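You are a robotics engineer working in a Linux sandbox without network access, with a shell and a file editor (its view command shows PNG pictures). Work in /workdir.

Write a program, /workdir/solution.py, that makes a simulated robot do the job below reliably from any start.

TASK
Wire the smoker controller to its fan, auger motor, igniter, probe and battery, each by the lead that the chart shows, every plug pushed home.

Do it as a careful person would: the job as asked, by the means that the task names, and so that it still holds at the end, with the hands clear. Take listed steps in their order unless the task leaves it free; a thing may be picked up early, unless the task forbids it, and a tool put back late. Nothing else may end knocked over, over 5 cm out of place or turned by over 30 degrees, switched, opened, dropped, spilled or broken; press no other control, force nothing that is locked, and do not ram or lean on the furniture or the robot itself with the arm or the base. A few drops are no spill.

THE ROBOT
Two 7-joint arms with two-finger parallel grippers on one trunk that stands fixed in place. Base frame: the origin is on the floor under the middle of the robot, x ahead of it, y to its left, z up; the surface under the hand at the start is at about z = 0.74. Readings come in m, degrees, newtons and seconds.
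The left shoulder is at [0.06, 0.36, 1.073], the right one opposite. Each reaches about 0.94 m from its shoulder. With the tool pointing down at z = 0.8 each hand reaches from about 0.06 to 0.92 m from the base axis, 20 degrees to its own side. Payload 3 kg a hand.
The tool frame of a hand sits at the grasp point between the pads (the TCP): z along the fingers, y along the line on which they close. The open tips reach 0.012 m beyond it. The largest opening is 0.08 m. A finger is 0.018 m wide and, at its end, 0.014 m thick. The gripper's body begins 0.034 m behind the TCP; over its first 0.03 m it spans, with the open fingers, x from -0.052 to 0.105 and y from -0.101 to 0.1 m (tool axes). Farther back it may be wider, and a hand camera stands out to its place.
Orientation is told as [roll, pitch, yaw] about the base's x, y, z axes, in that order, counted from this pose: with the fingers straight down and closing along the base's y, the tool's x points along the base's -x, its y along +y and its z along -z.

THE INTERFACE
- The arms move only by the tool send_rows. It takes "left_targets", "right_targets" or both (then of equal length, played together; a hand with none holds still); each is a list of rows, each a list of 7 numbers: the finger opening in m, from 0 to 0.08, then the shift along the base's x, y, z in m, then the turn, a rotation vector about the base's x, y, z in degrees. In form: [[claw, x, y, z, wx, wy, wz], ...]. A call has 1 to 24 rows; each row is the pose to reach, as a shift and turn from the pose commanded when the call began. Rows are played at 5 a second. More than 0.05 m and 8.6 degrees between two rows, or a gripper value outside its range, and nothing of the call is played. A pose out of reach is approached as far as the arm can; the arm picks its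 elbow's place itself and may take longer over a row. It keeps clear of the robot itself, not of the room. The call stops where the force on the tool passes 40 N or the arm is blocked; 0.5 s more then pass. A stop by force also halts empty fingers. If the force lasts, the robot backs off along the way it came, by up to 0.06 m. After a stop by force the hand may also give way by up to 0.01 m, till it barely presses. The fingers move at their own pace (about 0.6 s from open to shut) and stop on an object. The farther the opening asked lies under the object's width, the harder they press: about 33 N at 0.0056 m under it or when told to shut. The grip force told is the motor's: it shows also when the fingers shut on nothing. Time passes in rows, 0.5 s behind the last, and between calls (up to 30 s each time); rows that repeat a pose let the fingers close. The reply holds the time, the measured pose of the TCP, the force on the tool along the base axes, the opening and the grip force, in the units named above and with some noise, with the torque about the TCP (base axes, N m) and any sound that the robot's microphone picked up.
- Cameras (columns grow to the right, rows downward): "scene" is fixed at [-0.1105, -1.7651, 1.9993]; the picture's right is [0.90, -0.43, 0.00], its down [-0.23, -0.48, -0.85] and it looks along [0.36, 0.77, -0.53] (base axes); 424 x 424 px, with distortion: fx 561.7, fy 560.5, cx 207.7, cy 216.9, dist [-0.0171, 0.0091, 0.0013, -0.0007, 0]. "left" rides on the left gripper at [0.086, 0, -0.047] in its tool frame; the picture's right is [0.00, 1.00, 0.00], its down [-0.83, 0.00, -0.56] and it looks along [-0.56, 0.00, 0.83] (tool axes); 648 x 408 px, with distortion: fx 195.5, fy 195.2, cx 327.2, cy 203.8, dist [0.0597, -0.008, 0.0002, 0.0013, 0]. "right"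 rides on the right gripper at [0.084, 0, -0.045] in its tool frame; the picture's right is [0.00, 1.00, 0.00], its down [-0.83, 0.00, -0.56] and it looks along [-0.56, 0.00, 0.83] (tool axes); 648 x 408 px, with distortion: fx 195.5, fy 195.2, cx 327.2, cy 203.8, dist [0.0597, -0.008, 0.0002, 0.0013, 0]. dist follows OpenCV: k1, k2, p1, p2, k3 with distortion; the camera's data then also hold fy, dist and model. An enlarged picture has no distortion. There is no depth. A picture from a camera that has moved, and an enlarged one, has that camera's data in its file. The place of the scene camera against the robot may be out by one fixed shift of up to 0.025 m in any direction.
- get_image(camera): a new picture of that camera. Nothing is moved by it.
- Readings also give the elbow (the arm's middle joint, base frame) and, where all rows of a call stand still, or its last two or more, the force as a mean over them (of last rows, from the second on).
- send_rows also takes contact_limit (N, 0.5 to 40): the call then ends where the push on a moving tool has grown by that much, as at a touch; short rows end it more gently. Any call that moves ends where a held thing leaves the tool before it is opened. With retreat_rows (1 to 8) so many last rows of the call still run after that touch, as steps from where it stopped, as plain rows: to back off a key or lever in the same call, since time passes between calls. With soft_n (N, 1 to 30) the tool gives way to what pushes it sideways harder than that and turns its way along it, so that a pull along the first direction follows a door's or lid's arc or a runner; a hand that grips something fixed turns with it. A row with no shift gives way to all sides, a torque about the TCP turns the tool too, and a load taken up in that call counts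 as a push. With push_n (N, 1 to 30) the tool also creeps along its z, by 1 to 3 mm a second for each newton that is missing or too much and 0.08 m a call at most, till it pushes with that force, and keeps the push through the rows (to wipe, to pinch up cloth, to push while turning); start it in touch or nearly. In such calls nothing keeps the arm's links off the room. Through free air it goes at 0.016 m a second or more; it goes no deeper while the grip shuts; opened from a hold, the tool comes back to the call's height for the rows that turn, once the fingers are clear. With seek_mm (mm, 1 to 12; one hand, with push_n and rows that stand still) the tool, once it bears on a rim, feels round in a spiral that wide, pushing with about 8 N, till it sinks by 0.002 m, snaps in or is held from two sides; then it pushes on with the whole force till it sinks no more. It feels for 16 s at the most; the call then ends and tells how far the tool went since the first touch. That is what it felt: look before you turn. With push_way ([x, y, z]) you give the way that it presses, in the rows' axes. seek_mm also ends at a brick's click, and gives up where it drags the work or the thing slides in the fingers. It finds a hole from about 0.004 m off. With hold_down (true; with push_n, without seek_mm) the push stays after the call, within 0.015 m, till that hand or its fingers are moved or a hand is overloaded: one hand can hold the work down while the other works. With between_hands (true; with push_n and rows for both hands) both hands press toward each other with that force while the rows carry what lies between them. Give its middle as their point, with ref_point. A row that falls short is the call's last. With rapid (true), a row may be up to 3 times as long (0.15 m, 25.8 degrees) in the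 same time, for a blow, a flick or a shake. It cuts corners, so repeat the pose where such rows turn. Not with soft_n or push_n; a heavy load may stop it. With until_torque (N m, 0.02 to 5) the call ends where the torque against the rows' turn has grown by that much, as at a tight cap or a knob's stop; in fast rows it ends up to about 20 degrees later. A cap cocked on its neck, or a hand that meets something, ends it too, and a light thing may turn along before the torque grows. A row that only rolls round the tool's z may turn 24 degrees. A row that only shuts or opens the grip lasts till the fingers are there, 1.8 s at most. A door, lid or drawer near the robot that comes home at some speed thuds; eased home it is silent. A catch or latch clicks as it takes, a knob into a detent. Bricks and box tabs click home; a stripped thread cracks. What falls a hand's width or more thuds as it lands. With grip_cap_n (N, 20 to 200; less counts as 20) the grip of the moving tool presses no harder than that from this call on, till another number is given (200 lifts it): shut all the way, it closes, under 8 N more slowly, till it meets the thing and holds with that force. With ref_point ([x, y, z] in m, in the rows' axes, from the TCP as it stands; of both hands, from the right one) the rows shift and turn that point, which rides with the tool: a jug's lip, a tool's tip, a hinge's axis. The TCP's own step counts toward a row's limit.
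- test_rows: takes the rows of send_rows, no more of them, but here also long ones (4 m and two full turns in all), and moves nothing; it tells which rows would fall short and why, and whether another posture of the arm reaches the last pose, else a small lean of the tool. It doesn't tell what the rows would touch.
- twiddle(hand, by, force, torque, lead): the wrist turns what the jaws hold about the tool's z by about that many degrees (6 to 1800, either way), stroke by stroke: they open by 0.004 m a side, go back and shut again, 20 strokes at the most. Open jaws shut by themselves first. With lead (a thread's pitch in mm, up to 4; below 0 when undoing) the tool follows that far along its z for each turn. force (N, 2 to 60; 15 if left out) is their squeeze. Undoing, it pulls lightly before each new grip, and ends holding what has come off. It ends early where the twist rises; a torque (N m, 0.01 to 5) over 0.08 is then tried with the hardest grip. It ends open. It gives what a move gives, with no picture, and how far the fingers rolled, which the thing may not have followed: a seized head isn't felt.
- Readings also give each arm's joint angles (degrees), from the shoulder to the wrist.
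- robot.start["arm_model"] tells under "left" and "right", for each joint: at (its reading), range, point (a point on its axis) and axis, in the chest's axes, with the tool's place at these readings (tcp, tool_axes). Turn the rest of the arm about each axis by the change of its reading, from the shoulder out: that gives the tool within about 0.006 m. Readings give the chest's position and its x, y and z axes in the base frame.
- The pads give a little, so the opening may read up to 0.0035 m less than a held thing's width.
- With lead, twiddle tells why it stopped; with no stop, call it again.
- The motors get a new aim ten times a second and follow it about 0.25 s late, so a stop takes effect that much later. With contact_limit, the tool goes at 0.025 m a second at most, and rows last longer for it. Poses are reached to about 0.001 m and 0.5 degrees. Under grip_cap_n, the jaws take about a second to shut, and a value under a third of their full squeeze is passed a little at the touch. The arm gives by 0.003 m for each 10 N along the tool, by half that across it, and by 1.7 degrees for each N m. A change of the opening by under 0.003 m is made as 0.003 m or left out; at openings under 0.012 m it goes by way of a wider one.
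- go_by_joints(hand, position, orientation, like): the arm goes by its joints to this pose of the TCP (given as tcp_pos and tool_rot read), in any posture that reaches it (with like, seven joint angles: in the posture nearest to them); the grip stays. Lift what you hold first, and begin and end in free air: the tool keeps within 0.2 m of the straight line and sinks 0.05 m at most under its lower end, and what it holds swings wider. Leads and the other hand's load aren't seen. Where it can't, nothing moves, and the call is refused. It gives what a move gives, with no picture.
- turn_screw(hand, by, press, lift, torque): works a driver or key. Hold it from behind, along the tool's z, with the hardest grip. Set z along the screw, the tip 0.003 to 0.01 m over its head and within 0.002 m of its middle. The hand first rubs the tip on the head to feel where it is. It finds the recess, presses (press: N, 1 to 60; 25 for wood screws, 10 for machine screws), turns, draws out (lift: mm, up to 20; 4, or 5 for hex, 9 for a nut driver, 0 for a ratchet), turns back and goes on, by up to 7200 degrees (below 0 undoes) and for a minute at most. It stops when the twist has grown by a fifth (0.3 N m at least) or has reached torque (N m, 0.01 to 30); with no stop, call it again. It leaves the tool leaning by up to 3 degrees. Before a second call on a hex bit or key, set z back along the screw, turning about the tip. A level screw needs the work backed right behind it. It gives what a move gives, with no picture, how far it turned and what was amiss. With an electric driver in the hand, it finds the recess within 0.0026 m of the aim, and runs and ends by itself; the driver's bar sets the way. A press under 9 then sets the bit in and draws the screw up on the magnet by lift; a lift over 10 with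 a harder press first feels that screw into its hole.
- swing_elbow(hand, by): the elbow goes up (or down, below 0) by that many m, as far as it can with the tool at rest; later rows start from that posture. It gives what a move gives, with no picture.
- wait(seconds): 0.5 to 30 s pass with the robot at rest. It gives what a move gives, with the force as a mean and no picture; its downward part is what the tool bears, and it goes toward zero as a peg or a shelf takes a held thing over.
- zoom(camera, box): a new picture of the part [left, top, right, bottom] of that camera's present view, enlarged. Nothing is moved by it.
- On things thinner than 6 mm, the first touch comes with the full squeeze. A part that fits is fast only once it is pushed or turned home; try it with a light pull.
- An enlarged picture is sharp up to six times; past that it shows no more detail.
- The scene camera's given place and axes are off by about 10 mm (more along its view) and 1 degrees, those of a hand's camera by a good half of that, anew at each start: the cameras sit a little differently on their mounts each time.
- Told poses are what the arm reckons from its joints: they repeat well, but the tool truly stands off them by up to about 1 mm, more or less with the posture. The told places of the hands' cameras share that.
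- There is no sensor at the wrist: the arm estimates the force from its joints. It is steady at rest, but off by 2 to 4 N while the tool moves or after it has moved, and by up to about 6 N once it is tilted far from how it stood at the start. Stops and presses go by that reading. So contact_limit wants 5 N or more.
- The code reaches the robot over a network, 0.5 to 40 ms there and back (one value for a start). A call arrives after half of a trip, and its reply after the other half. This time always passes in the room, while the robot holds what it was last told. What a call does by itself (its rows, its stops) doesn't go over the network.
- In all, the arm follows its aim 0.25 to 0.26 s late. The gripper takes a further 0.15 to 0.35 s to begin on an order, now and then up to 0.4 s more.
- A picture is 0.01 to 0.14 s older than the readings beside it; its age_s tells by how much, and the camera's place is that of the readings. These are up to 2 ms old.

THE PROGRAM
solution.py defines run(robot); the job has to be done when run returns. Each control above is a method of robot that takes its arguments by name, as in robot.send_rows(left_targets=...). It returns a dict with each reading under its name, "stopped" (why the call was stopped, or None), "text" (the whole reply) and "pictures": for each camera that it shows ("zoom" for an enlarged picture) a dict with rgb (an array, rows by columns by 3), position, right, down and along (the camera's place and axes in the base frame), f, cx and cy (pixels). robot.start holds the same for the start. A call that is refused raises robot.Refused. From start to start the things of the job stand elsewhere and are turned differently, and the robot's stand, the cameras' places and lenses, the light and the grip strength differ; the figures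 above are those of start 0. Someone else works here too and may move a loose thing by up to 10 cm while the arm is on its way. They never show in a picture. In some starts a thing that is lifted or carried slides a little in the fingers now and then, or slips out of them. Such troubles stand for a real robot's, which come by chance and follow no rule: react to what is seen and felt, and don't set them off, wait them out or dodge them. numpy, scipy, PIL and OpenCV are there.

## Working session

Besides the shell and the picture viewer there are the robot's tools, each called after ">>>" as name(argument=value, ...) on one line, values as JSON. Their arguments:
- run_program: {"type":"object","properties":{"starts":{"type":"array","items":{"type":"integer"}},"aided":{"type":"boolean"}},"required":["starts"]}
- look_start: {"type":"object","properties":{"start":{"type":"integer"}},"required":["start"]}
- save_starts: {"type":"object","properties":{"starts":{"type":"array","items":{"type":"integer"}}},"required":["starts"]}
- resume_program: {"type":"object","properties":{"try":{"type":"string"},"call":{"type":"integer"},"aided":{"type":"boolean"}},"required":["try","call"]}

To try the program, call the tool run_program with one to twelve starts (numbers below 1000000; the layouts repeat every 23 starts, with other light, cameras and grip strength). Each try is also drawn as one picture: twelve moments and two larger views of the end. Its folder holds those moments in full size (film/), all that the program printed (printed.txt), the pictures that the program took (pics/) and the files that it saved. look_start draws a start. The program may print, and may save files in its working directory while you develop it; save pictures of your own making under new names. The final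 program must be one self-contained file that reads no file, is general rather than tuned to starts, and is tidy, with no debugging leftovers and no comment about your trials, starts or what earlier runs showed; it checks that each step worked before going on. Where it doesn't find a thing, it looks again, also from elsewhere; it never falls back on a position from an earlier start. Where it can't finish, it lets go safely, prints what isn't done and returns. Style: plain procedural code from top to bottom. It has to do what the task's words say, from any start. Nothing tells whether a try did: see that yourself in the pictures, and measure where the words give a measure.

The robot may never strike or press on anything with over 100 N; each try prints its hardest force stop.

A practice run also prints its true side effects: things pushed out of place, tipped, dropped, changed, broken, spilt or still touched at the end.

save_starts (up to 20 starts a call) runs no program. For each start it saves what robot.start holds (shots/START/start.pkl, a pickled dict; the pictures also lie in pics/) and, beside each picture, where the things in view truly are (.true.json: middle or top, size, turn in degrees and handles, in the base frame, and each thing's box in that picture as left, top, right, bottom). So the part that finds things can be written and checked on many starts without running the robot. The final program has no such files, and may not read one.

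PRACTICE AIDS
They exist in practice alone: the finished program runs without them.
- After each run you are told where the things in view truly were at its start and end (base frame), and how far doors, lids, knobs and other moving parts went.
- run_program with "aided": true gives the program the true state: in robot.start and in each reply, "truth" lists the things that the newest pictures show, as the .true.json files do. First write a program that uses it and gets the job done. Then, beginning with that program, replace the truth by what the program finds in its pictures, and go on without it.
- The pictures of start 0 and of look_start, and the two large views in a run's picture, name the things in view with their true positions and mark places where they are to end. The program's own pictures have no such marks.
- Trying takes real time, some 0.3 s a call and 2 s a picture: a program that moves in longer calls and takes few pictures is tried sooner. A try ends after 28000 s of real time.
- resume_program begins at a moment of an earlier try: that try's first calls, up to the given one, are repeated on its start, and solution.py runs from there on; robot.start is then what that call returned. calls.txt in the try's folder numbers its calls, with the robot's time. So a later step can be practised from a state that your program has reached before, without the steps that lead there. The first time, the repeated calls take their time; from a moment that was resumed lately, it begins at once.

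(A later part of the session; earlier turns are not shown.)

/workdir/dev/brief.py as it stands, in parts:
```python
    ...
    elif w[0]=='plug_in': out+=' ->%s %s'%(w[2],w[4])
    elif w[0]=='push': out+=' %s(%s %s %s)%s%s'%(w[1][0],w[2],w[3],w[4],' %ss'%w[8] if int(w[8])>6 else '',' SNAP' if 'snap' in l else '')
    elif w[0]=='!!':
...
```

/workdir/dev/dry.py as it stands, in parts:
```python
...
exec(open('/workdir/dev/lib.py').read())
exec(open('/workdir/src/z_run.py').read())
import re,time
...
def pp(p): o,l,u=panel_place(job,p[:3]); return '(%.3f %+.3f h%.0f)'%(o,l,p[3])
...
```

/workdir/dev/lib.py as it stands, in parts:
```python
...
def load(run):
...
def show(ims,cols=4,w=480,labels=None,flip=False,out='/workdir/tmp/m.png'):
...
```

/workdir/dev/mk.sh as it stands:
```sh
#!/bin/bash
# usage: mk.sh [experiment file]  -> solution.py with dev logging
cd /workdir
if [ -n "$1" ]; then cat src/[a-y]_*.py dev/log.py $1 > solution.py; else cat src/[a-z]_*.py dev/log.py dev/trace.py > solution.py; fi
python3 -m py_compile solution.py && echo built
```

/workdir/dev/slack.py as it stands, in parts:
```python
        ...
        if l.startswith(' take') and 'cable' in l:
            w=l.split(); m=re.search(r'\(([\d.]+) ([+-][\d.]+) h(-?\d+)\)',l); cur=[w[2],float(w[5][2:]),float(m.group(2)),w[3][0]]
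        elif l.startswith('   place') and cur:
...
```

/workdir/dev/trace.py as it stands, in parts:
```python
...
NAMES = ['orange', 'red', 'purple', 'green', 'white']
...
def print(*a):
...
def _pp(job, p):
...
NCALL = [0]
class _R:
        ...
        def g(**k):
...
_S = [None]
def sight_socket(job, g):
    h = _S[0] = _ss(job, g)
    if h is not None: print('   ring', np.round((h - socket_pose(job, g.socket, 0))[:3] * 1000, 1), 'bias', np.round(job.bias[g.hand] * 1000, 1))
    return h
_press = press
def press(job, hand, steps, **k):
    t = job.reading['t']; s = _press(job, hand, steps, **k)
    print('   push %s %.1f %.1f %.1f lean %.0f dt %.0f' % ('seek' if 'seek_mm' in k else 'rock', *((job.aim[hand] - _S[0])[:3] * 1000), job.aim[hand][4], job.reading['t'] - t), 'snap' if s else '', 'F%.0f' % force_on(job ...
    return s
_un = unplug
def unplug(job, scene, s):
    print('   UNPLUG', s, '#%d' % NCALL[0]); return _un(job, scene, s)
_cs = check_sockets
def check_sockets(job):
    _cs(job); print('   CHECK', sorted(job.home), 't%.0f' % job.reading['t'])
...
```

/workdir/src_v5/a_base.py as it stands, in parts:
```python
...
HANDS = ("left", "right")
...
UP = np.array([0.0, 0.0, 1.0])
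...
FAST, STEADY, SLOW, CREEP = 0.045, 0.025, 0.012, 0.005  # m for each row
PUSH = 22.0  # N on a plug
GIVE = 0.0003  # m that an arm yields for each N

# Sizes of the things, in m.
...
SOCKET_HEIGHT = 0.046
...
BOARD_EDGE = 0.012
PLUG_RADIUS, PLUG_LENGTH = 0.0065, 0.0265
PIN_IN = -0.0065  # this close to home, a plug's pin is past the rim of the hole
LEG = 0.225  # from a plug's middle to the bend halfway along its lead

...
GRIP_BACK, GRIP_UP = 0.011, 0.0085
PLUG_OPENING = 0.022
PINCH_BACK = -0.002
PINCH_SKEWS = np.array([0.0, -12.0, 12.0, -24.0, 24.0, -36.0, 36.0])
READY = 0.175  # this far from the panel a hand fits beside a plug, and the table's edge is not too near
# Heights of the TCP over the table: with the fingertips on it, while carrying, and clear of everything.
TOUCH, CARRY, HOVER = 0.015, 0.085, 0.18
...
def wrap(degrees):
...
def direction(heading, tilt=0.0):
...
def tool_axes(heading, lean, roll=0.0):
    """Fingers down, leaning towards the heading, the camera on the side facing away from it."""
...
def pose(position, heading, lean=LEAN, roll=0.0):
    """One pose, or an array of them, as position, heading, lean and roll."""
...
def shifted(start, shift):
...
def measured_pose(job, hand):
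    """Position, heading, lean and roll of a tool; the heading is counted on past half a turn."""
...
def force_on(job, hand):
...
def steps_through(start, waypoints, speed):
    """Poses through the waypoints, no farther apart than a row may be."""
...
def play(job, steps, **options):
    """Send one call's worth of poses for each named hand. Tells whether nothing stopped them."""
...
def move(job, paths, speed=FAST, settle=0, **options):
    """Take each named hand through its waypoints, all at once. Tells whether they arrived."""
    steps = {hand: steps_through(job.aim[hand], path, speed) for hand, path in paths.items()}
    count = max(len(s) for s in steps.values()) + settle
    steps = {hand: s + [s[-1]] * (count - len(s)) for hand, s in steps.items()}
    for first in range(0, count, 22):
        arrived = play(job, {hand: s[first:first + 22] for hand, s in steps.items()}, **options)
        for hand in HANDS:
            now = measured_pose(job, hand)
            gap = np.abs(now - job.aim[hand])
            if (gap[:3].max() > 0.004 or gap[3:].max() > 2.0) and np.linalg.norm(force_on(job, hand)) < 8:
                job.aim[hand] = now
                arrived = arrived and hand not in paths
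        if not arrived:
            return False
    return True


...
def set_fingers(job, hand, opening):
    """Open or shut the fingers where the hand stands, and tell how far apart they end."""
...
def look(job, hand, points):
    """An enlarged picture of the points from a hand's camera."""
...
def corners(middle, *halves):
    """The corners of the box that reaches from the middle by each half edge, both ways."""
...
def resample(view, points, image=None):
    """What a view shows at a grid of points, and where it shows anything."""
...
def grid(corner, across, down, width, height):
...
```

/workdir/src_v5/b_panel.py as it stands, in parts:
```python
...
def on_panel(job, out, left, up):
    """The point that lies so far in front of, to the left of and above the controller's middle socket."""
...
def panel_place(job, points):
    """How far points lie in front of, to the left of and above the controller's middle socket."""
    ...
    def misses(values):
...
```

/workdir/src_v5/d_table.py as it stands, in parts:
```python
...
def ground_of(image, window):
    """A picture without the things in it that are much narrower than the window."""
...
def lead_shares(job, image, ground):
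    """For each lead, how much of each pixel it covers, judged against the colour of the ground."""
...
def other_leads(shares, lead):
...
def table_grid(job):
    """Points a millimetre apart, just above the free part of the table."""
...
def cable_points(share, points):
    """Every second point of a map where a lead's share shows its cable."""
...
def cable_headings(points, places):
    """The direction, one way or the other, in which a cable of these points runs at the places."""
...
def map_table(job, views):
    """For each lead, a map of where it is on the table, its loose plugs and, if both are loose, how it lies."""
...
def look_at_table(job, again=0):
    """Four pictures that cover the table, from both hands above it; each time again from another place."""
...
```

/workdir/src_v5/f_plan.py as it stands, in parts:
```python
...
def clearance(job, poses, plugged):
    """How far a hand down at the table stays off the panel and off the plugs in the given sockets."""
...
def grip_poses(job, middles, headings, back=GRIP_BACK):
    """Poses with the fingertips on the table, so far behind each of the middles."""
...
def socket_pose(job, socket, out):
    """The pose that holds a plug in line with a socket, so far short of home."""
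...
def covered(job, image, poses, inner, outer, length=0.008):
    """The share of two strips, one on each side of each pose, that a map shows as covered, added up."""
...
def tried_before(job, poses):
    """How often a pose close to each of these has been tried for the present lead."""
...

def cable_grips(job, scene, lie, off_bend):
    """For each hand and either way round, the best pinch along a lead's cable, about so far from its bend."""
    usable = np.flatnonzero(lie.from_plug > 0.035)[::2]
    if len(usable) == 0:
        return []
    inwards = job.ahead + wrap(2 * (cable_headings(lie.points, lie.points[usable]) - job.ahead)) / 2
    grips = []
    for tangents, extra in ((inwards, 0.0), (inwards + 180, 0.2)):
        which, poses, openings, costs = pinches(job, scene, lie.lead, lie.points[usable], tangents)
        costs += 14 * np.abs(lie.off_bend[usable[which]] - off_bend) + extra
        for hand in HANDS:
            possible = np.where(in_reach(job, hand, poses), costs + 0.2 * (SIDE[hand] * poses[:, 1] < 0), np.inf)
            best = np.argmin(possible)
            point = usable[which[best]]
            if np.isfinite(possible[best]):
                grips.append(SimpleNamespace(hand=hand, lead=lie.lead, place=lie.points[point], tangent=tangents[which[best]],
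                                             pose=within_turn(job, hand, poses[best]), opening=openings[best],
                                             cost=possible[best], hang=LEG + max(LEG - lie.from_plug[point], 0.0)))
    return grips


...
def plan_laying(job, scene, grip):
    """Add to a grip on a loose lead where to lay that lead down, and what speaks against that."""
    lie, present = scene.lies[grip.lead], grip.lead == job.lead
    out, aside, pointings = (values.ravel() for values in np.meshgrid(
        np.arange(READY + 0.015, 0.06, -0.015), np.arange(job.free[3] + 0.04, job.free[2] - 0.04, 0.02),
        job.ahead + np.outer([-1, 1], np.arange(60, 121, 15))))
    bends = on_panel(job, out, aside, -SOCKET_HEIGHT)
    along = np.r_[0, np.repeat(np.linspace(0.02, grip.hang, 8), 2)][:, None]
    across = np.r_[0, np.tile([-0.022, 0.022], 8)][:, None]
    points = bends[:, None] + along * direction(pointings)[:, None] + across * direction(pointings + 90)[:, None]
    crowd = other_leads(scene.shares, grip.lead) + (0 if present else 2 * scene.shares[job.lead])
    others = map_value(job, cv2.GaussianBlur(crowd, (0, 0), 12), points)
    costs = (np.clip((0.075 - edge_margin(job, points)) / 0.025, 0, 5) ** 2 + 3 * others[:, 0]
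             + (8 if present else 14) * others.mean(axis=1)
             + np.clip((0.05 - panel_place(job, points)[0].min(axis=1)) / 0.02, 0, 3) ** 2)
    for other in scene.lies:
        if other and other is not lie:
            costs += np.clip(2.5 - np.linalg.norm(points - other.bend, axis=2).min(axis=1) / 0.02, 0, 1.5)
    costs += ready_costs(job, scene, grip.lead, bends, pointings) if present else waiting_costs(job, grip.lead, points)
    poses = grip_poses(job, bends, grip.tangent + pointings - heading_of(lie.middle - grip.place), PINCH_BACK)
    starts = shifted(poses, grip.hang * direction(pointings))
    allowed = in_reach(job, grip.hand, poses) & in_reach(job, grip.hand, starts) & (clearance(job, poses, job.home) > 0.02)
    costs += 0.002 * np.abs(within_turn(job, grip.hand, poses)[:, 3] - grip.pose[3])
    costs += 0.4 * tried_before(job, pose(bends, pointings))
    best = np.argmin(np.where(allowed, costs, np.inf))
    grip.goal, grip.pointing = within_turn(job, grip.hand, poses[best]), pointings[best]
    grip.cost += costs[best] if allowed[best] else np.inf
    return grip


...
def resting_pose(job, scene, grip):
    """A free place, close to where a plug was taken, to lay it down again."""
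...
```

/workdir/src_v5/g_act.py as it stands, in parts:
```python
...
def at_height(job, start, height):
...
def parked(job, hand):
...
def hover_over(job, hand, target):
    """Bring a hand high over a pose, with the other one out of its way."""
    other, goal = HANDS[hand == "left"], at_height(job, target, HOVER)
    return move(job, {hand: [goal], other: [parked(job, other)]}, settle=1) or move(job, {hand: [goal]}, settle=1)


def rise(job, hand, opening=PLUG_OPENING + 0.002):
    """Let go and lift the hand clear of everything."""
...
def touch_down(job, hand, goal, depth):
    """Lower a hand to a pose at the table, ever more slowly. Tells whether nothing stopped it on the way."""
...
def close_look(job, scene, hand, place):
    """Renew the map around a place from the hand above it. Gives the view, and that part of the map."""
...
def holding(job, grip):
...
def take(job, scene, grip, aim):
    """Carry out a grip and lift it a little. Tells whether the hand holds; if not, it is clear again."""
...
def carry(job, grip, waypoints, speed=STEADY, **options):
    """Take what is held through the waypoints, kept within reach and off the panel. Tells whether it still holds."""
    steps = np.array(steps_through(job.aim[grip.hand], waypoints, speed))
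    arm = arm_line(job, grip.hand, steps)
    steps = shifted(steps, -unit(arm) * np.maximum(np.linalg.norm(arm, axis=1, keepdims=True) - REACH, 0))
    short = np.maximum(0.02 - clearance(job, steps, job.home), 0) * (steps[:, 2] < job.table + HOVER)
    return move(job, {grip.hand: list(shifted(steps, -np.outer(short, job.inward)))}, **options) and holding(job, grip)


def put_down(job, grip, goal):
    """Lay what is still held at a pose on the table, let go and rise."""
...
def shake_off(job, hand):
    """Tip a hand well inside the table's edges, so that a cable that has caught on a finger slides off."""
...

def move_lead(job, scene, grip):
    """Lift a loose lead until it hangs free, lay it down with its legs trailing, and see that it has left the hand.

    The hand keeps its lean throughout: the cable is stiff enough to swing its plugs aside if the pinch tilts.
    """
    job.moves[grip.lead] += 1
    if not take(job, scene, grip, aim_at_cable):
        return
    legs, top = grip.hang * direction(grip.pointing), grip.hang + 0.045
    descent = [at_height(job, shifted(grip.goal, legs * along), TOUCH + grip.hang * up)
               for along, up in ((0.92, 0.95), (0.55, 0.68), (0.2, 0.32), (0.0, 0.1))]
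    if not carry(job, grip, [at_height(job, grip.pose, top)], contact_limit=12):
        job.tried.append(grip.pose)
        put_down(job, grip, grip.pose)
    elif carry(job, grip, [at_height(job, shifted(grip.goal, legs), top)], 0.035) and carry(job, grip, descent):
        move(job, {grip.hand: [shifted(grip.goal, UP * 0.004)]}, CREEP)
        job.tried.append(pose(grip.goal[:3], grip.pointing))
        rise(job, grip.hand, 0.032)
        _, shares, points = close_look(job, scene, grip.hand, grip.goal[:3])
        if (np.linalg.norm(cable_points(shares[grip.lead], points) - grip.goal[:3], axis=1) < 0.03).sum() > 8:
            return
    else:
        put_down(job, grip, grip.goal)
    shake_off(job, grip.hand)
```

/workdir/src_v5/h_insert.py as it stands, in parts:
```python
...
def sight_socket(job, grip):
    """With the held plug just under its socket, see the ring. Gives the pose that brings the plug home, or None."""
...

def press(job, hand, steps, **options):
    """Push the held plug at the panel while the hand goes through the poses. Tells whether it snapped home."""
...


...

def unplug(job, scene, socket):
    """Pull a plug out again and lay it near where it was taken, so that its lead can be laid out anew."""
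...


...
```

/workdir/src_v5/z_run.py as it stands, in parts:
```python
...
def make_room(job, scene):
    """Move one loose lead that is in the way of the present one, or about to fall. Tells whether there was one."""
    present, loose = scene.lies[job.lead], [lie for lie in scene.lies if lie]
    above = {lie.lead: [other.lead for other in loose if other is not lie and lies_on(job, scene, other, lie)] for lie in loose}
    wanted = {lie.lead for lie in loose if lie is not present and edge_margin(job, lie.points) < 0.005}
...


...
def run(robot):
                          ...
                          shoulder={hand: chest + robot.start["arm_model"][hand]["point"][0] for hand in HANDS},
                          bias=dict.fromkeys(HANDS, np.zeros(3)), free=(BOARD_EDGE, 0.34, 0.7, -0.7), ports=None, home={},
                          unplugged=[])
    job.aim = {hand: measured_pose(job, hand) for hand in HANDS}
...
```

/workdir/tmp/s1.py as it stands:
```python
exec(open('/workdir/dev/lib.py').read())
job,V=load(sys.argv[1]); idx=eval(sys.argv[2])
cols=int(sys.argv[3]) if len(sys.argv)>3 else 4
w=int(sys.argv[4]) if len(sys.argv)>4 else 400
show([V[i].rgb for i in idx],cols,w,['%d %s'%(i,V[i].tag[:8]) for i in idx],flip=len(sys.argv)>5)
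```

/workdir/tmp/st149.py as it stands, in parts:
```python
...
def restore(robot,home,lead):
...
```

View /workdir/tmp/m.png

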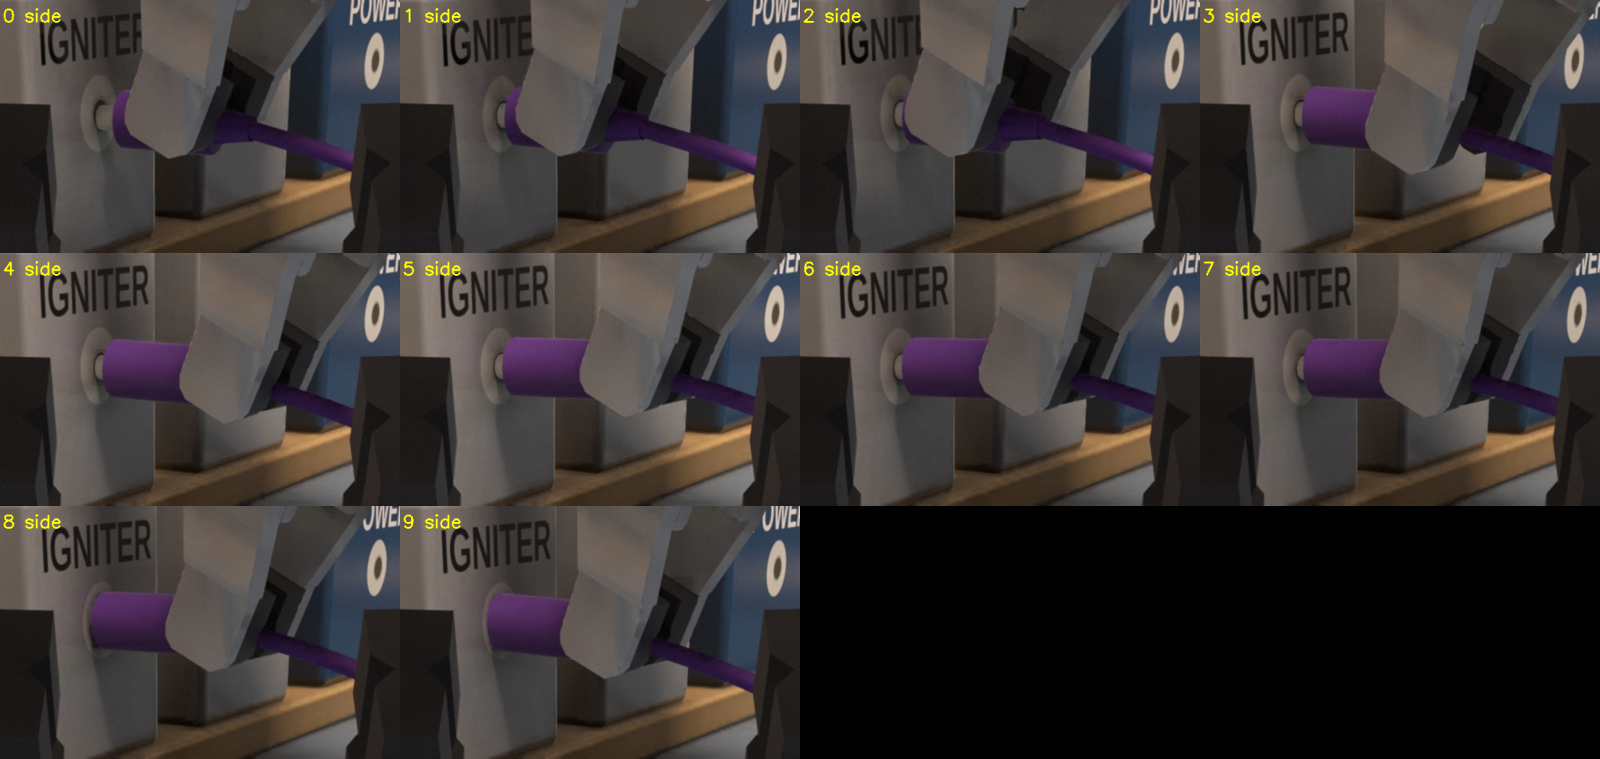

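```bash
cd /workdir && python3 - <<'EOF'
import re
def sub(f, a, b, n=1):
    s=open(f).read(); assert s.count(a)>=1, (f,a); open(f,'w').write(s.replace(a,b,n))
# ---- insertion
s=open('src/h_insert.py').read()
i=s.index('def press('); j=s.index('def unplug(')
s=s[:i]+'''def press(job, hand, force, rows=12, stir=0.0, **options):
    """Push the held plug at the panel, or pull it with a force below zero. Tells whether it snapped home."""
    before = len(job.heard)
    steps = [shifted(job.aim[hand], stir * (np.sin(turn) * UP + np.sin(2 * turn) * job.left))
             for turn in np.linspace(0, 2 * np.pi, rows)]
    play(job, {hand: steps}, push_n=abs(force), push_way=(np.sign(force) * job.inward).tolist(), **options)
    job.aim[hand] = measured_pose(job, hand)
    return "snap" in job.heard[before:]


def sticks(job, hand):
    """Whether the held plug stays where it is under a light pull, as it does once its pin is in the hole."""
    start = job.aim[hand]
    press(job, hand, -7, 10)
    return (start - job.aim[hand])[:3] @ job.inward < 0.0025


def push_in(job, grip):
    """Push a plug straight in. Feel for the hole if its pin misses; push on its shoulder if it is too tight for the grip.

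    Tells whether it snapped home.
    """
    hand, near = grip.hand, shifted(grip.home, -job.inward * 0.012)
    if not move(job, {hand: [shifted(near, -job.inward * 0.012), near]}, SLOW, settle=1):
        return False
    if press(job, hand, 17):
        return True
    if not sticks(job, hand):
        move(job, {hand: [near]}, CREEP, settle=1)
        if press(job, hand, 9, 2, seek_mm=4) or press(job, hand, 17):
            return True
        if not sticks(job, hand):
            return False
    if press(job, hand, PUSH):
        return True
    press(job, hand, 3, 6)
    set_fingers(job, hand, PLUG_OPENING)
    move(job, {hand: [shifted(grip.home, -job.inward * SHOULDER_BACK)]}, CREEP, settle=1)
    set_fingers(job, hand, 0.0)
    grip.widths = (0.003, grip.widths[1])
    return holding(job, grip) and (press(job, hand, 27) or press(job, hand, 30, 24, stir=0.002))


def plug_in(job, scene, grip):
    """Bring the held plug to its socket and push it home; if that fails, lay it down again."""
    hand = grip.hand
    start, goal = at_height(job, job.aim[hand], CARRY), at_height(job, socket_pose(job, grip.socket, 0.045), CARRY)
    turned = start + (goal - start) * min(0.12 / np.linalg.norm((goal - start)[:3]), 1.0)
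    turned[3] = goal[3]
    grip.home = sight_socket(job, grip) if carry(job, grip, [start, turned, goal]) else None
    if grip.home is not None and holding(job, grip):
        if push_in(job, grip):
            press(job, hand, max(PUSH, -force_on(job, hand) @ job.inward), 6)
            press(job, hand, 5, 6)
            job.home[grip.socket], job.misses = grip, dict.fromkeys(HANDS, 0)
            rise(job, hand)
            return
        move(job, {hand: [shifted(grip.home, -job.inward * 0.04)]}, CREEP)
        job.misses[hand] += 1
    job.tried.append(grip.pose)
    put_down(job, grip, resting_pose(job, scene, grip))


'''+s[j:]
open('src/h_insert.py','w').write(s)
sub('src/a_base.py','GIVE = 0.0003  # m that an arm yields for each N\n','')
sub('src/a_base.py',"PIN_IN = -0.0065  # this close to home, a plug's pin is past the rim of the hole\n",'')
sub('src/a_base.py',"PLUG_OPENING = 0.022\n","PLUG_OPENING = 0.022\nSHOULDER_BACK = 0.021  # this far back from that grip the fingers shut behind the body of a plug that is half in\n")
sub('src/z_run.py',"bias=dict.fromkeys(HANDS, np.zeros(3)), free=(BOARD_EDGE, 0.34, 0.7, -0.7), ports=None, home={},\n                          unplugged=[])","free=(BOARD_EDGE, 0.34, 0.7, -0.7), ports=None, home={}, unplugged=[])")
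# ---- hover resync
sub('src/g_act.py','''    return move(job, {hand: [goal], other: [parked(job, other)]}, settle=1) or move(job, {hand: [goal]}, settle=1)
''','''    arrived = move(job, {hand: [goal], other: [parked(job, other)]}, settle=2) or move(job, {hand: [goal]}, settle=2)
    job.aim[hand] = measured_pose(job, hand)
    return arrived
''')
# ---- eased carry
sub('src/g_act.py','''    """Take what is held through the waypoints, kept within reach and off the panel. Tells whether it still holds."""
    steps = np.array(steps_through(job.aim[grip.hand], waypoints, speed))
''','''    """Take what is held through the waypoints, within reach and off the panel. Tells whether it still holds.

    The way is smoothed over one second, the time in which a hanging lead swings to and fro, so that it hardly swings.
    """
    steps = [job.aim[grip.hand]] * 2 + steps_through(job.aim[grip.hand], [*waypoints, *[waypoints[-1]] * 2], speed)
    steps = ndimage.uniform_filter1d(np.array(steps), 5, axis=0, mode="nearest")
''')
s=open('src/g_act.py').read()
i=s.index('def move_lead(')
s=s[:i]+'''def left_behind(job, scene, grip):
    """Whether a laid lead is seen in the same place from two places; one that hangs on the hand would move with it."""
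    seen = []
    for shift in (0.0, 0.04):
        move(job, {grip.hand: [shifted(job.aim[grip.hand], shift * direction(grip.pointing))]})
        _, shares, points = close_look(job, scene, grip.hand, grip.goal[:3])
        seen.append(cable_points(shares[grip.lead], points))
    near = seen[0][np.linalg.norm(seen[0] - grip.goal[:3], axis=1) < 0.022]
    return len(near) > 8 and len(seen[1]) > 8 and np.median(cKDTree(seen[1]).query(near)[0]) < 0.005


def move_lead(job, scene, grip):
    """Lift a loose lead until it hangs free, lay it down with its legs trailing, and see that it has left the hand.

    The hand keeps its lean throughout: the cable is stiff enough to swing its plugs aside if the pinch tilts.
    """
    job.moves[grip.lead] += 1
    if not take(job, scene, grip, aim_at_cable):
        return
    legs, top = grip.hang * direction(grip.pointing), grip.hang + 0.045
    descent = [at_height(job, shifted(grip.goal, legs * along), TOUCH + grip.hang * up)
               for along, up in ((0.8, 0.94), (0.5, 0.68), (0.22, 0.36), (0.03, 0.08))]
    if not carry(job, grip, [at_height(job, grip.pose, top)], contact_limit=12):
        job.tried.append(grip.pose)
        put_down(job, grip, grip.pose)
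    elif carry(job, grip, [at_height(job, shifted(grip.goal, legs * 1.15), top)], FAST) and carry(job, grip, descent):
        move(job, {grip.hand: [shifted(grip.goal, UP * 0.004)]}, CREEP)
        job.tried.append(pose(grip.goal[:3], grip.pointing))
        rise(job, grip.hand, 0.032)
        if left_behind(job, scene, grip):
            return
    else:
        put_down(job, grip, grip.goal)
    shake_off(job, grip.hand)


def rake(job, scene, lie):
    """Draw a lead away from the panel with the shut fingertips. Tells whether they fit anywhere behind it."""
    poses = grip_poses(job, lie.points, np.full(len(lie.points), job.ahead), -0.014)
    out = panel_place(job, poses[:, :3])[0]
    costs = (8 * covered(job, scene.shares.max(axis=0), poses, 0.0, 0.017) + 10 * lie.off_bend + tried_before(job, poses)
             + 10 * covered(job, other_leads(scene.shares, lie.lead), shifted(poses, -0.05 * job.inward), 0.0, 0.02, 0.05))
    costs[(clearance(job, poses, job.home) < 0.005) | (out > RAKED - 0.03)] = np.inf
    best = np.argmin(costs)
    if np.isinf(costs[best]):
        return False
    start, hand = poses[best], HANDS[int(poses[best, 1] < 0)]
    end = shifted(start, -job.inward * (RAKED - out[best]))
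    job.moves[lie.lead] += 1
    job.tried.append(start)
    job.opening[hand] = 0.0
    if hover_over(job, hand, start) and touch_down(job, hand, start, 0.0):
        move(job, {hand: [end, shifted(end, job.inward * 0.012)]}, SLOW, contact_limit=12)
    rise(job, hand)
    return True


'''
open('src/g_act.py','w').write(s)
sub('src/a_base.py',"# Heights of the TCP over the table","RAKED = 0.11  # this far from the panel a cable can be pinched whichever way it runs\n# Heights of the TCP over the table")
sub('src/f_plan.py','''def cable_grips(''','''def pinchable(job, lie):
    """Whether the panel leaves room for a hand to pinch a lead near its bend."""
    places = lie.points[lie.off_bend < 0.03]
    turns = wrap(2 * (cable_headings(lie.points, places) - job.ahead)) / 2
    poses = grip_poses(job, places, job.ahead + turns - np.clip(turns, -24, 24), PINCH_BACK)
    return len(places) > 0 and clearance(job, poses, job.home).max() > 0.005


def cable_grips(''')
sub('src/z_run.py','''    """Move one loose lead that is in the way of the present one, or about to fall. Tells whether there was one."""
    present, loose = scene.lies[job.lead], [lie for lie in scene.lies if lie]
''','''    """Move one loose lead that is tight against the panel, in the way or about to fall. Tells whether there was one."""
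    present, loose = scene.lies[job.lead], [lie for lie in scene.lies if lie]
    if any(job.moves[lie.lead] < 3 and not pinchable(job, lie) and rake(job, scene, lie) for lie in loose):
        return True
''')
sub('src/f_plan.py','starts = shifted(poses, grip.hang * direction(pointings))','starts = shifted(poses, 1.15 * grip.hang * direction(pointings))')
sub('src/a_base.py','for first in range(0, count, 22):\n        arrived = play(job, {hand: s[first:first + 22]','for first in range(0, count, 24):\n        arrived = play(job, {hand: s[first:first + 24]')
# ---- tracing
s=open('dev/trace.py').read()
i=s.index('_press = press'); j=s.index('_un = unplug')
s=s[:i]+'''_press = press
def press(job, hand, force, *a, **k):
    t = job.reading['t']; s = _press(job, hand, force, *a, **k)
    print('   push %s%.0f %.1f %.1f %.1f lean %.0f dt %.0f' % ('S' if 'seek_mm' in k else 'p', force, *((job.aim[hand] - _S[0])[:3] * 1000), job.aim[hand][4], job.reading['t'] - t), 'snap' if s else '', 'F%.0f' % force_on(job, hand)[0])
    return s
_rk = rake
def rake(job, scene, lie):
    n = NCALL[0]; r = _rk(job, scene, lie)
    print('   RAKE', NAMES[lie.lead], r, _pp(job, job.tried[-1]) if r else '', '#%d' % n); return r
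'''+s[j:]
s=s.replace(", 'bias', np.round(job.bias[g.hand] * 1000, 1))",")")
open('dev/trace.py','w').write(s)
s=open('dev/brief.py').read()
s=s.replace("""out+=' %s(%s %s %s)%s%s'%(w[1][0],w[2],w[3],w[4],' %ss'%w[8] if int(w[8])>6 else '',' SNAP' if 'snap' in l else '')""","""out+=' %s(%s%s)%s%s'%(w[1],w[2],' %s %s'%(w[3],w[4]) if max(abs(float(w[3])),abs(float(w[4])))>1.5 else '',' %ss'%w[8] if int(w[8])>6 else '','!' if 'snap' in l else '') if w[1]!='p5' else ''""")
open('dev/brief.py','w').write(s)
s=open('dev/dry.py').read()
s=s.replace("def unplug(","def hover_over(job,hand,p): print('  rake',hand[0],pp(p),end='')\ndef rise(*a): pass\ndef unplug(")
open('dev/dry.py','w').write(s)
EOF
sed -i 's/turns = wrap(2 \* (cable_headings(lie.points, places) - job.ahead)) \/ 2\n    poses/XX/' src/f_plan.py
python3 dev/dry.py 021_start140 "[3,4,5,19]"; cat dev/firsts.py
```

```text
3 o [2, 2, 2, 2, 2] d13.03  lift o l (0.050 -0.042 h-14) -> (0.177 -0.025 h90) hand -164 c0.69  2.8s
4 o [2, 2, 2, 2, 2] d2.92  rake l (0.048 +0.024 h-0)  1.7s
5 o [2, 2, 2, 2, 2] d0.07  rake l (0.054 +0.040 h-0)  1.9s
19 w [0, 0, 0, 0, 2] dinf  rake l (0.064 +0.046 h-0)  0.7s
# firsts.py : best pinch for every lead in the first survey of each logged layout
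exec(open('/workdir/dev/lib.py').read())
import re,time
done=set()
for d in sorted(glob.glob('/workdir/runs/0[12][0-9]_start*'),reverse=True):
    n=int(d.split('start')[1])%23
    if n in done or not os.path.exists(d+'/trace.txt'): continue
    S=[l for l in open(d+'/trace.txt') if l.startswith('SURVEY')]
    if not S: continue
    done.add(n); job,V=load(d); v=int(re.search(r' v(\d+)',S[0]).group(1))
    job.home={}; job.lead=0; job.unplugged=[]; job.tried=[]; job.moves=[0]*5
    scene=map_table(job,V[v:v+4]); o='%2d'%n; t=time.time()
    for lie in scene.lies:
        G=cable_grips(job,scene,lie,0.0) if lie else []
        g=min(G,key=lambda g:g.cost,default=None)
        o+=' | none' if g is None else ' | c%.1f s%.2f k%+3.0f o%.3f'%(g.cost,2*LEG-g.hang,wrap(g.pose[3]-g.tangent),panel_place(job,g.place)[0])
    print(o,'%.1fs'%(time.time()-t))
```

```bash
cd /workdir && cat > tmp/a2.py <<'EOF'
exec(open('/workdir/dev/lib.py').read())
import re,time
def hover_over(job,hand,p): job.P=p
def rise(*a): pass
ims=[];lab=[]
def one(d,k):
    S=[l for l in open(d+'/trace.txt') if l.startswith('SURVEY')]
    if len(S)<=k: return False
    job,V=load(d); v=int(re.search(r' v(\d+)',S[k]).group(1))
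    job.home=dict.fromkeys(eval(re.search(r'home (\[.*?\])',S[k]).group(1))); job.lead=0; job.unplugged=[]; job.tried=[]; job.moves=[0]*5; job.opening={}
    scene=map_table(job,V[v:v+4])
    for lie in scene.lies:
        if lie and not pinchable(job,lie):
            ok=rake(job,scene,lie); c=panel_place(job,lie.middle)[1]
            pts=grid(on_panel(job,-0.01,c+0.2,0.003-SOCKET_HEIGHT),-job.left*0.001,-job.inward*0.001,400,200)
            out=np.zeros((200,400,3),np.uint8); near=np.full((200,400),np.inf)
            for w in V[v:v+4]:
                im,ins=resample(w,pts); dd=np.where(ins,np.linalg.norm(pts-w.origin,axis=2),np.inf); out[dd<near]=im[dd<near]; near=np.minimum(near,dd)
            if ok:
                o,l,_=panel_place(job,job.P[:3]); x,y=int((c+0.2-l)*1000),int((o+0.01)*1000); cv2.rectangle(out,(x-14,y-8),(x+14,y+6),(255,255,0),1)
            ims.append(out); lab.append('%s s%d %d'%(d.split('/')[-1],k,lie.lead))
    return True
done=set()
for d in sorted(glob.glob('/workdir/runs/0[12][0-9]_start*'),reverse=True):
    n=int(d.split('start')[1])%23
    if n in done or not os.path.exists(d+'/trace.txt'): continue
    if one(d,0): done.add(n)
one('/workdir/runs/021_start140',4)
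print(sorted(done)); show(ims,4,400,lab)
EOF
python3 tmp/a2.py
```

```text
[0, 1, 2, 3, 4, 5, 6, 7, 8, 9, 10, 11, 12, 13, 14, 15, 16, 17, 18, 19, 20]
```

View /workdir/tmp/m.png

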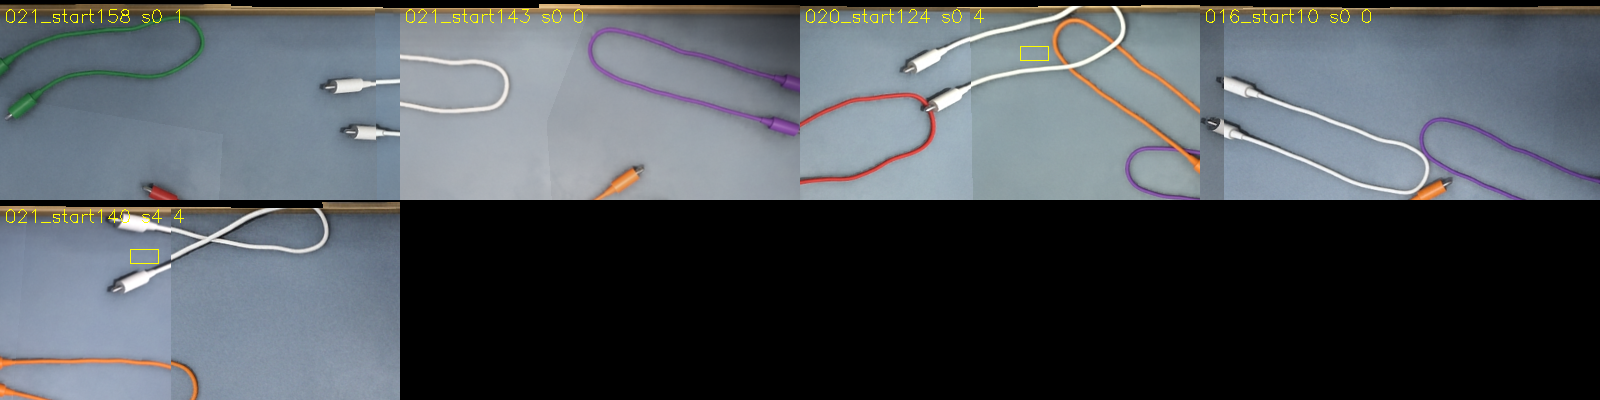

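```bash
cd /workdir && cat > tmp/x36_body.py <<'EOF'
def fingers(job, hand):
    now = measured_pose(job, hand); T = tool_axes(*now[3:])
    return look(job, hand, corners(now[:3] - T[:, 2] * 0.005, T[:, 1] * 0.07, T[:, 2] * 0.06))
def run(robot):
    job = restore(robot, [], 0); hand = 'left'; job.home = {}
    scene = SimpleNamespace(shares=np.zeros((5, *table_grid(job).shape[:2]), np.float32))
    grip = SimpleNamespace(hand=hand, lead=0, goal=shifted(job.aim[hand], -UP * 0.004), pointing=-90.0)
    rise(job, hand, 0.032)
    print('left behind', left_behind(job, scene, grip)); fingers(job, hand)
    shake_off(job, hand); fingers(job, hand)
    look_at_table(job)
EOF
(cat tmp/st149.py tmp/x36_body.py) > tmp/x36.py && dev/mk.sh tmp/x36.py
```

```text
built
```

>>> resume_program(try="021_start149", call=89)

```text
start 149: the program ran to its end; ended at 141 s after 14 calls; force stops 0; side effects: rig orange lead is still touched; picture: runs/028_start149/film.png
truly, at the start (base frame, m): orange lead middle [0.622, -0.075, 0.742]; orange plug middle [0.586, -0.189, 0.746], turned 69.0 degrees; orange plug middle [0.63, -0.194, 0.746], turned 166.0 degrees; red lead middle [0.691, 0.173, 0.742]; red plug middle [0.63, 0.276, 0.746], turned -169.0 degrees; red plug middle [0.673, 0.292, 0.746], turned 34.0 degrees; purple lead middle [0.709, -0.297, 0.742]; purple plug middle [0.71, -0.416, 0.746], turned 87.0 degrees; purple plug middle [0.753, -0.408, 0.746], turned -176.0 degrees; green lead middle [0.624, 0.252, 0.744]; green plug middle [0.607, 0.379, 0.746], turned 3.0 degrees; green plug middle [0.657, 0.357, 0.746], turned 2.0 degrees; white lead middle [0.749, -0.1, 0.742]; white plug middle [0.703, 0.006, 0.746], turned 40.0 degrees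; white plug middle [0.744, 0.022, 0.746], turned 34.0 degrees
truly, at the end (base frame, m): orange lead middle [0.697, 0.274, 0.9]; orange plug middle [0.665, 0.279, 0.793], turned -102.0 degrees; orange plug middle [0.722, 0.269, 0.773], turned -97.0 degrees; red lead middle [0.703, -0.456, 0.745]; red plug middle [0.68, -0.339, 0.747], turned 177.0 degrees; red plug middle [0.729, -0.338, 0.747], turned 163.0 degrees; purple lead middle [0.709, -0.297, 0.742]; purple plug middle [0.71, -0.416, 0.746], turned 30.0 degrees; purple plug middle [0.753, -0.408, 0.746], turned -176.0 degrees; green lead middle [0.635, -0.38, 0.743]; green plug middle [0.615, -0.255, 0.747], turned 3.0 degrees; green plug middle [0.652, -0.273, 0.747], turned 11.0 degrees; white lead middle [0.749, -0.1, 0.742]; white plug middle [0.703, 0.006, 0.746], turned 40.0 degrees; white plug middle [0.744, 0.022, 0.746], turned 34.0 degrees; wiring chart middle [1.064, 0.136, 0.873], turned -82.0 degrees
left behind True
```

```bash
cd /workdir; python3 tmp/s1.py 028_start149 "range(6)" 3 450
```

```text
(no output)
```

View /workdir/tmp/m.png

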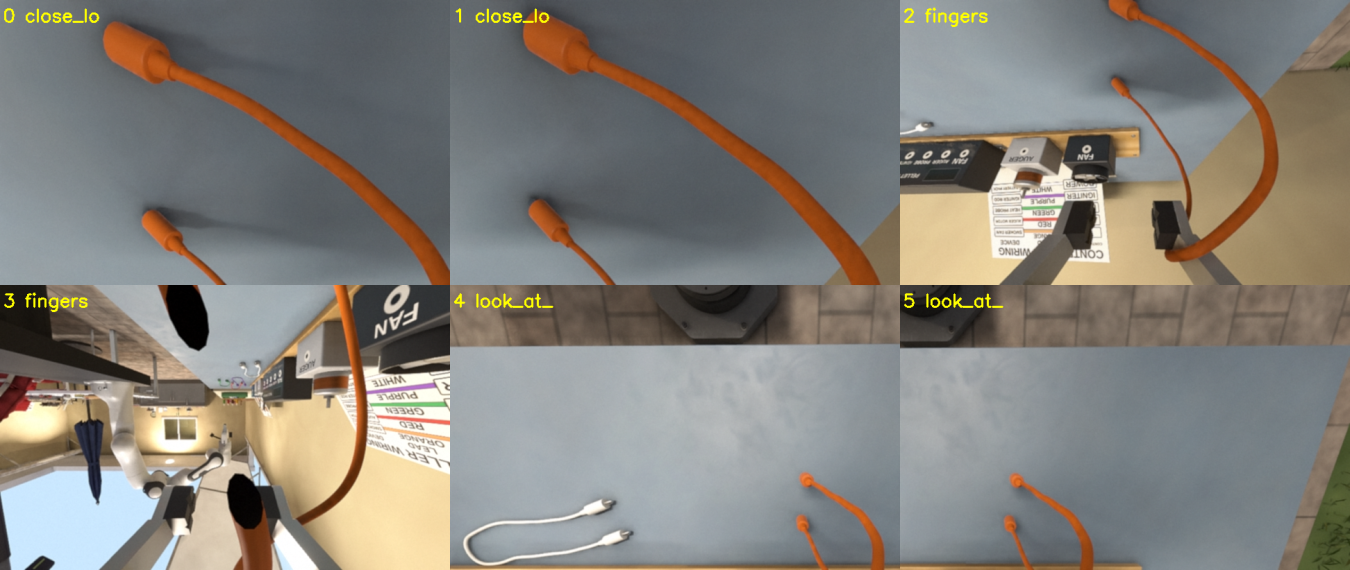

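```bash
cd /workdir && cat > tmp/a1.py <<'EOF'
exec(open('/workdir/dev/lib.py').read())
import re
L=[]
for run in sorted(glob.glob('/workdir/runs/02[01]_*')):
    job,V=load(run)
    T=open(run+'/trace.txt').read().splitlines()
    for i,l in enumerate(T):
        if l.startswith(' take') and 'cable' in l:
            k=int(re.search(r' v(\d+)',l).group(1)); lead=['orange','red','purple','green','white'].index(l.split()[2])
            if k+1<len(V) and V[k+1].tag=='close_look':
                v=V[k+1]; m=re.search(r'\(([\d.]+) ([+-][\d.]+) h(-?\d+)\)',T[i+1]); o,a,h=map(float,m.groups())
                g=on_panel(job,o,a,0.004-SOCKET_HEIGHT)
                pts=grid(g+job.left*0.06+job.inward*0.06,-job.left*0.001,-job.inward*0.001,120,120)
                im,ins=resample(v,pts); sh=lead_shares(job,im,ground_of(im,60))*ins
                P=cable_points(sh[lead],pts)
                th=ndimage.distance_transform_edt(sh[lead]>0.5)
                L.append((round(float(th.max()),1),int((th>3.3).sum()),round(np.sort(np.r_[np.linalg.norm(P-g,axis=1),[1]*9])[8]*1000),run[-12:],k+1,l.split()[2][0],l.split()[5]))
L.sort(); print([x[0] for x in L])
for x in L[-22:]: print(x)
print([x for x in L if x[2]>14])
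EOF
python3 tmp/a1.py
cat > tmp/x36_body.py <<'EOF'
def fingers(job, hand):
    now = measured_pose(job, hand); T = tool_axes(*now[3:])
    print(np.round(now, 3), np.round(job.reading[hand + '_joint angles']))
    return look(job, hand, corners(now[:3] - T[:, 2] * 0.005, T[:, 1] * 0.08, T[:, 2] * 0.06))
def run(robot):
    job = restore(robot, [], 0); hand = 'left'; job.home = {}
    rise(job, hand, 0.032)
    place = on_panel(job, 0.14, np.clip(panel_place(job, job.aim[hand][:3])[1], -0.35, 0.35), 0.13 - SOCKET_HEIGHT)
    job.opening[hand] = 0.08
    for roll in (0, 50, -50, 0):
        print(move(job, {hand: [pose(place, job.ahead, 10.0, roll)]}, STEADY, settle=3)); fingers(job, hand)
    look_at_table(job)
EOF
(cat tmp/st149.py tmp/x36_body.py) > tmp/x36.py && dev/mk.sh tmp/x36.py
```

```text
[0.0, 0.0, 0.0, 0.0, 0.0, 0.0, 2.2, 2.2, 2.2, 2.2, 2.2, 2.2, 2.2, 2.2, 2.2, 2.2, 2.2, 2.2, 2.2, 2.2, 2.2, 2.8, 2.8, 2.8, 2.8, 2.8, 2.8, 2.8, 2.8, 2.8, 2.8, 2.8, 2.8, 2.8, 2.8, 2.8, 2.8, 2.8, 2.8, 2.8, 2.8, 2.8, 2.8, 2.8, 2.8, 3.0, 3.0, 3.0, 3.0, 3.0, 3.0, 3.0, 3.0, 3.0, 3.0, 3.0, 3.0, 3.0, 3.0, 3.0, 3.0, 3.0, 3.0, 3.0, 3.0, 3.0, 3.0, 3.0, 3.0, 3.0, 3.0, 3.0, 3.0, 3.0, 3.0, 3.0, 3.0, 3.0, 3.0, 3.0, 3.0, 3.0, 3.0, 3.0, 3.0, 3.0, 3.0, 3.0, 3.0, 3.0, 3.0, 3.0, 3.0, 3.0, 3.0, 3.0, 3.0, 3.0, 3.0, 3.0, 3.0, 3.0, 3.0, 3.0, 3.0, 3.0, 3.0, 3.0, 3.0, 3.0, 3.0, 3.0, 3.0, 3.0, 3.0, 3.0, 3.0, 3.0, 3.0, 3.0, 3.0, 3.0, 3.0, 3.0, 3.0, 3.0, 3.0, 3.0, 3.0, 3.0, 3.0, 3.0, 3.0, 3.0, 3.0, 3.0, 3.0, 3.0, 3.0, 3.0, 3.0, 3.0, 3.0, 3.0, 3.0, 3.0, 3.0, 3.0, 3.0, 3.0, 3.0, 3.0, 3.0, 3.0, 3.0, 3.0, 3.0, 3.0, 3.0, 3.0, 3.0, 3.0, 3.0, 3.0, 3.0, 3.0, 3.0, 3.0, 3.0, 3.0, 3.0, 3.0, 3.0, 3.0, 3.0, 3.0, 3.0, 3.0, 3.0, 3.0, 3.0, 3.0, 3.0, 3.0, 3.0, 3.0, 3.0, 3.0, 3.0, 3.0, 3.0, 3.0, 3.0, 3.0, 3.0, 3.0, 3.0, 3.0,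 3.0, 3.0, 3.0, 3.0, 3.0, 3.0, 3.0, 3.0, 3.0, 3.0, 3.0, 3.0, 3.2, 3.2, 3.2, 3.2, 3.2, 3.2, 3.2, 3.2, 3.6, 3.6, 3.6, 3.6, 4.0, 4.0, 4.0, 4.0, 4.1, 4.1, 4.1, 4.5, 5.4, 6.3, 7.3, 8.2, 8.9]
(3.2, 0, 4, '021_start146', 48, 'g', 's=0.22')
(3.2, 0, 4, '021_start152', 55, 'o', 's=0.22')
(3.2, 0, 4, '021_start155', 54, 'g', 's=0.23')
(3.2, 0, 4, '021_start155', 66, 'o', 's=0.23')
(3.2, 0, 8, '021_start145', 49, 'p', 's=0.22')
(3.6, 1, 4, '021_start145', 43, 'r', 's=0.23')
(3.6, 1, 4, '021_start146', 37, 'g', 's=0.23')
(3.6, 1, 4, '021_start150', 37, 'r', 's=0.23')
(3.6, 1, 6, '020_start127', 85, 'p', 's=0.20')
(4.0, 2, 4, '021_start155', 48, 'g', 's=0.21')
(4.0, 2, 4, '021_start158', 49, 'g', 's=0.20')
(4.0, 4, 6, '020_start122', 49, 'p', 's=0.19')
(4.0, 9, 4, '021_start158', 91, 'r', 's=0.20')
(4.1, 4, 4, '021_start140', 31, 'p', 's=0.23')
(4.1, 6, 4, '021_start156', 151, 'w', 's=0.21')
(4.1, 12, 4, '021_start158', 37, 'r', 's=0.19')
(4.5, 8, 4, '020_start124', 137, 'w', 's=0.20')
(5.4, 31, 3, '021_start143', 49, 'o', 's=0.17')
(6.3, 135, 8, '020_start127', 79, 'p', 's=0.05')
(7.3, 200, 6, '021_start149', 125, 'o', 's=0.04')
(8.2, 478, 12, '021_start149', 43, 'o', 's=0.23')
(8.9, 759, 11, '021_start149', 99, 'o', 's=0.18')
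[(0.0, 0, 1000, '020_start119', 49, 'o', 's=0.22'), (0.0, 0, 1000, '020_start120', 200, 'p', 's=0.22'), (0.0, 0, 1000, '020_start122', 61, 'o', 's=0.21'), (0.0, 0, 1000, '020_start123', 61, 'w', 's=0.23'), (0.0, 0, 1000, '020_start126', 43, 'o', 's=0.23'), (0.0, 0, 1000, '021_start156', 43, 'o', 's=0.22'), (2.8, 0, 15, '020_start118', 79, 'p', 's=0.15'), (2.8, 0, 15, '020_start120', 182, 'r', 's=0.23'), (3.0, 0, 15, '021_start155', 132, 'g', 's=0.23')]
built
```

>>> resume_program(try="021_start149", call=89)

```text
start 149: the program ran to its end; ended at 142 s after 15 calls; force stops 0; side effects: none; picture: runs/029_start149/film.png
truly, at the start (base frame, m): orange lead middle [0.622, -0.075, 0.742]; orange plug middle [0.586, -0.189, 0.746], turned 69.0 degrees; orange plug middle [0.63, -0.194, 0.746], turned 166.0 degrees; red lead middle [0.691, 0.173, 0.742]; red plug middle [0.63, 0.276, 0.746], turned -169.0 degrees; red plug middle [0.673, 0.292, 0.746], turned 34.0 degrees; purple lead middle [0.709, -0.297, 0.742]; purple plug middle [0.71, -0.416, 0.746], turned 87.0 degrees; purple plug middle [0.753, -0.408, 0.746], turned -176.0 degrees; green lead middle [0.624, 0.252, 0.744]; green plug middle [0.607, 0.379, 0.746], turned 3.0 degrees; green plug middle [0.657, 0.357, 0.746], turned 2.0 degrees; white lead middle [0.749, -0.1, 0.742]; white plug middle [0.703, 0.006, 0.746], turned 40.0 degrees; white plug middle [0.744, 0.022, 0.746], turned 34.0 degrees
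truly, at the end (base frame, m): orange lead middle [0.607, 0.318, 0.753]; orange plug middle [0.569, 0.423, 0.747], turned -156.0 degrees; orange plug middle [0.662, 0.401, 0.747], turned -45.0 degrees; red lead middle [0.703, -0.456, 0.745]; red plug middle [0.68, -0.339, 0.747], turned 177.0 degrees; red plug middle [0.729, -0.338, 0.747], turned 163.0 degrees; purple lead middle [0.709, -0.297, 0.742]; purple plug middle [0.71, -0.416, 0.746], turned 30.0 degrees; purple plug middle [0.753, -0.408, 0.746], turned -176.0 degrees; green lead middle [0.635, -0.38, 0.743]; green plug middle [0.615, -0.255, 0.747], turned 3.0 degrees; green plug middle [0.652, -0.273, 0.747], turned 11.0 degrees; white lead middle [0.749, -0.1, 0.742]; white plug middle [0.703, 0.006, 0.746], turned 40.0 degrees; white plug middle [0.744, 0.022, 0.746], turned 34.0 degrees; wiring chart middle [1.064, 0.136, 0.873], turned -82.0 degrees
True
[ 0.65  0.35  0.87 -0.3  10.1   0.  ] [ -3.  21.   4. 126.  -4.  22.   3.]
True
[ 0.651  0.35   0.87  -0.08   9.939 49.773] [ 33.  30. -23. 116. -54.  51.  50.]
True
[  0.651   0.35    0.869  -0.074   9.98  -49.97 ] [-44.  33.  36. 118.  48.  45. -46.]
True
[ 0.651  0.35   0.87  -0.152  9.9   -0.296] [ -3.  21.   4. 126.  -3.  23.   3.]
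```

```bash
cd /workdir; python3 tmp/s1.py 029_start149 "range(6)" 3 450
```

```text
(no output)
```

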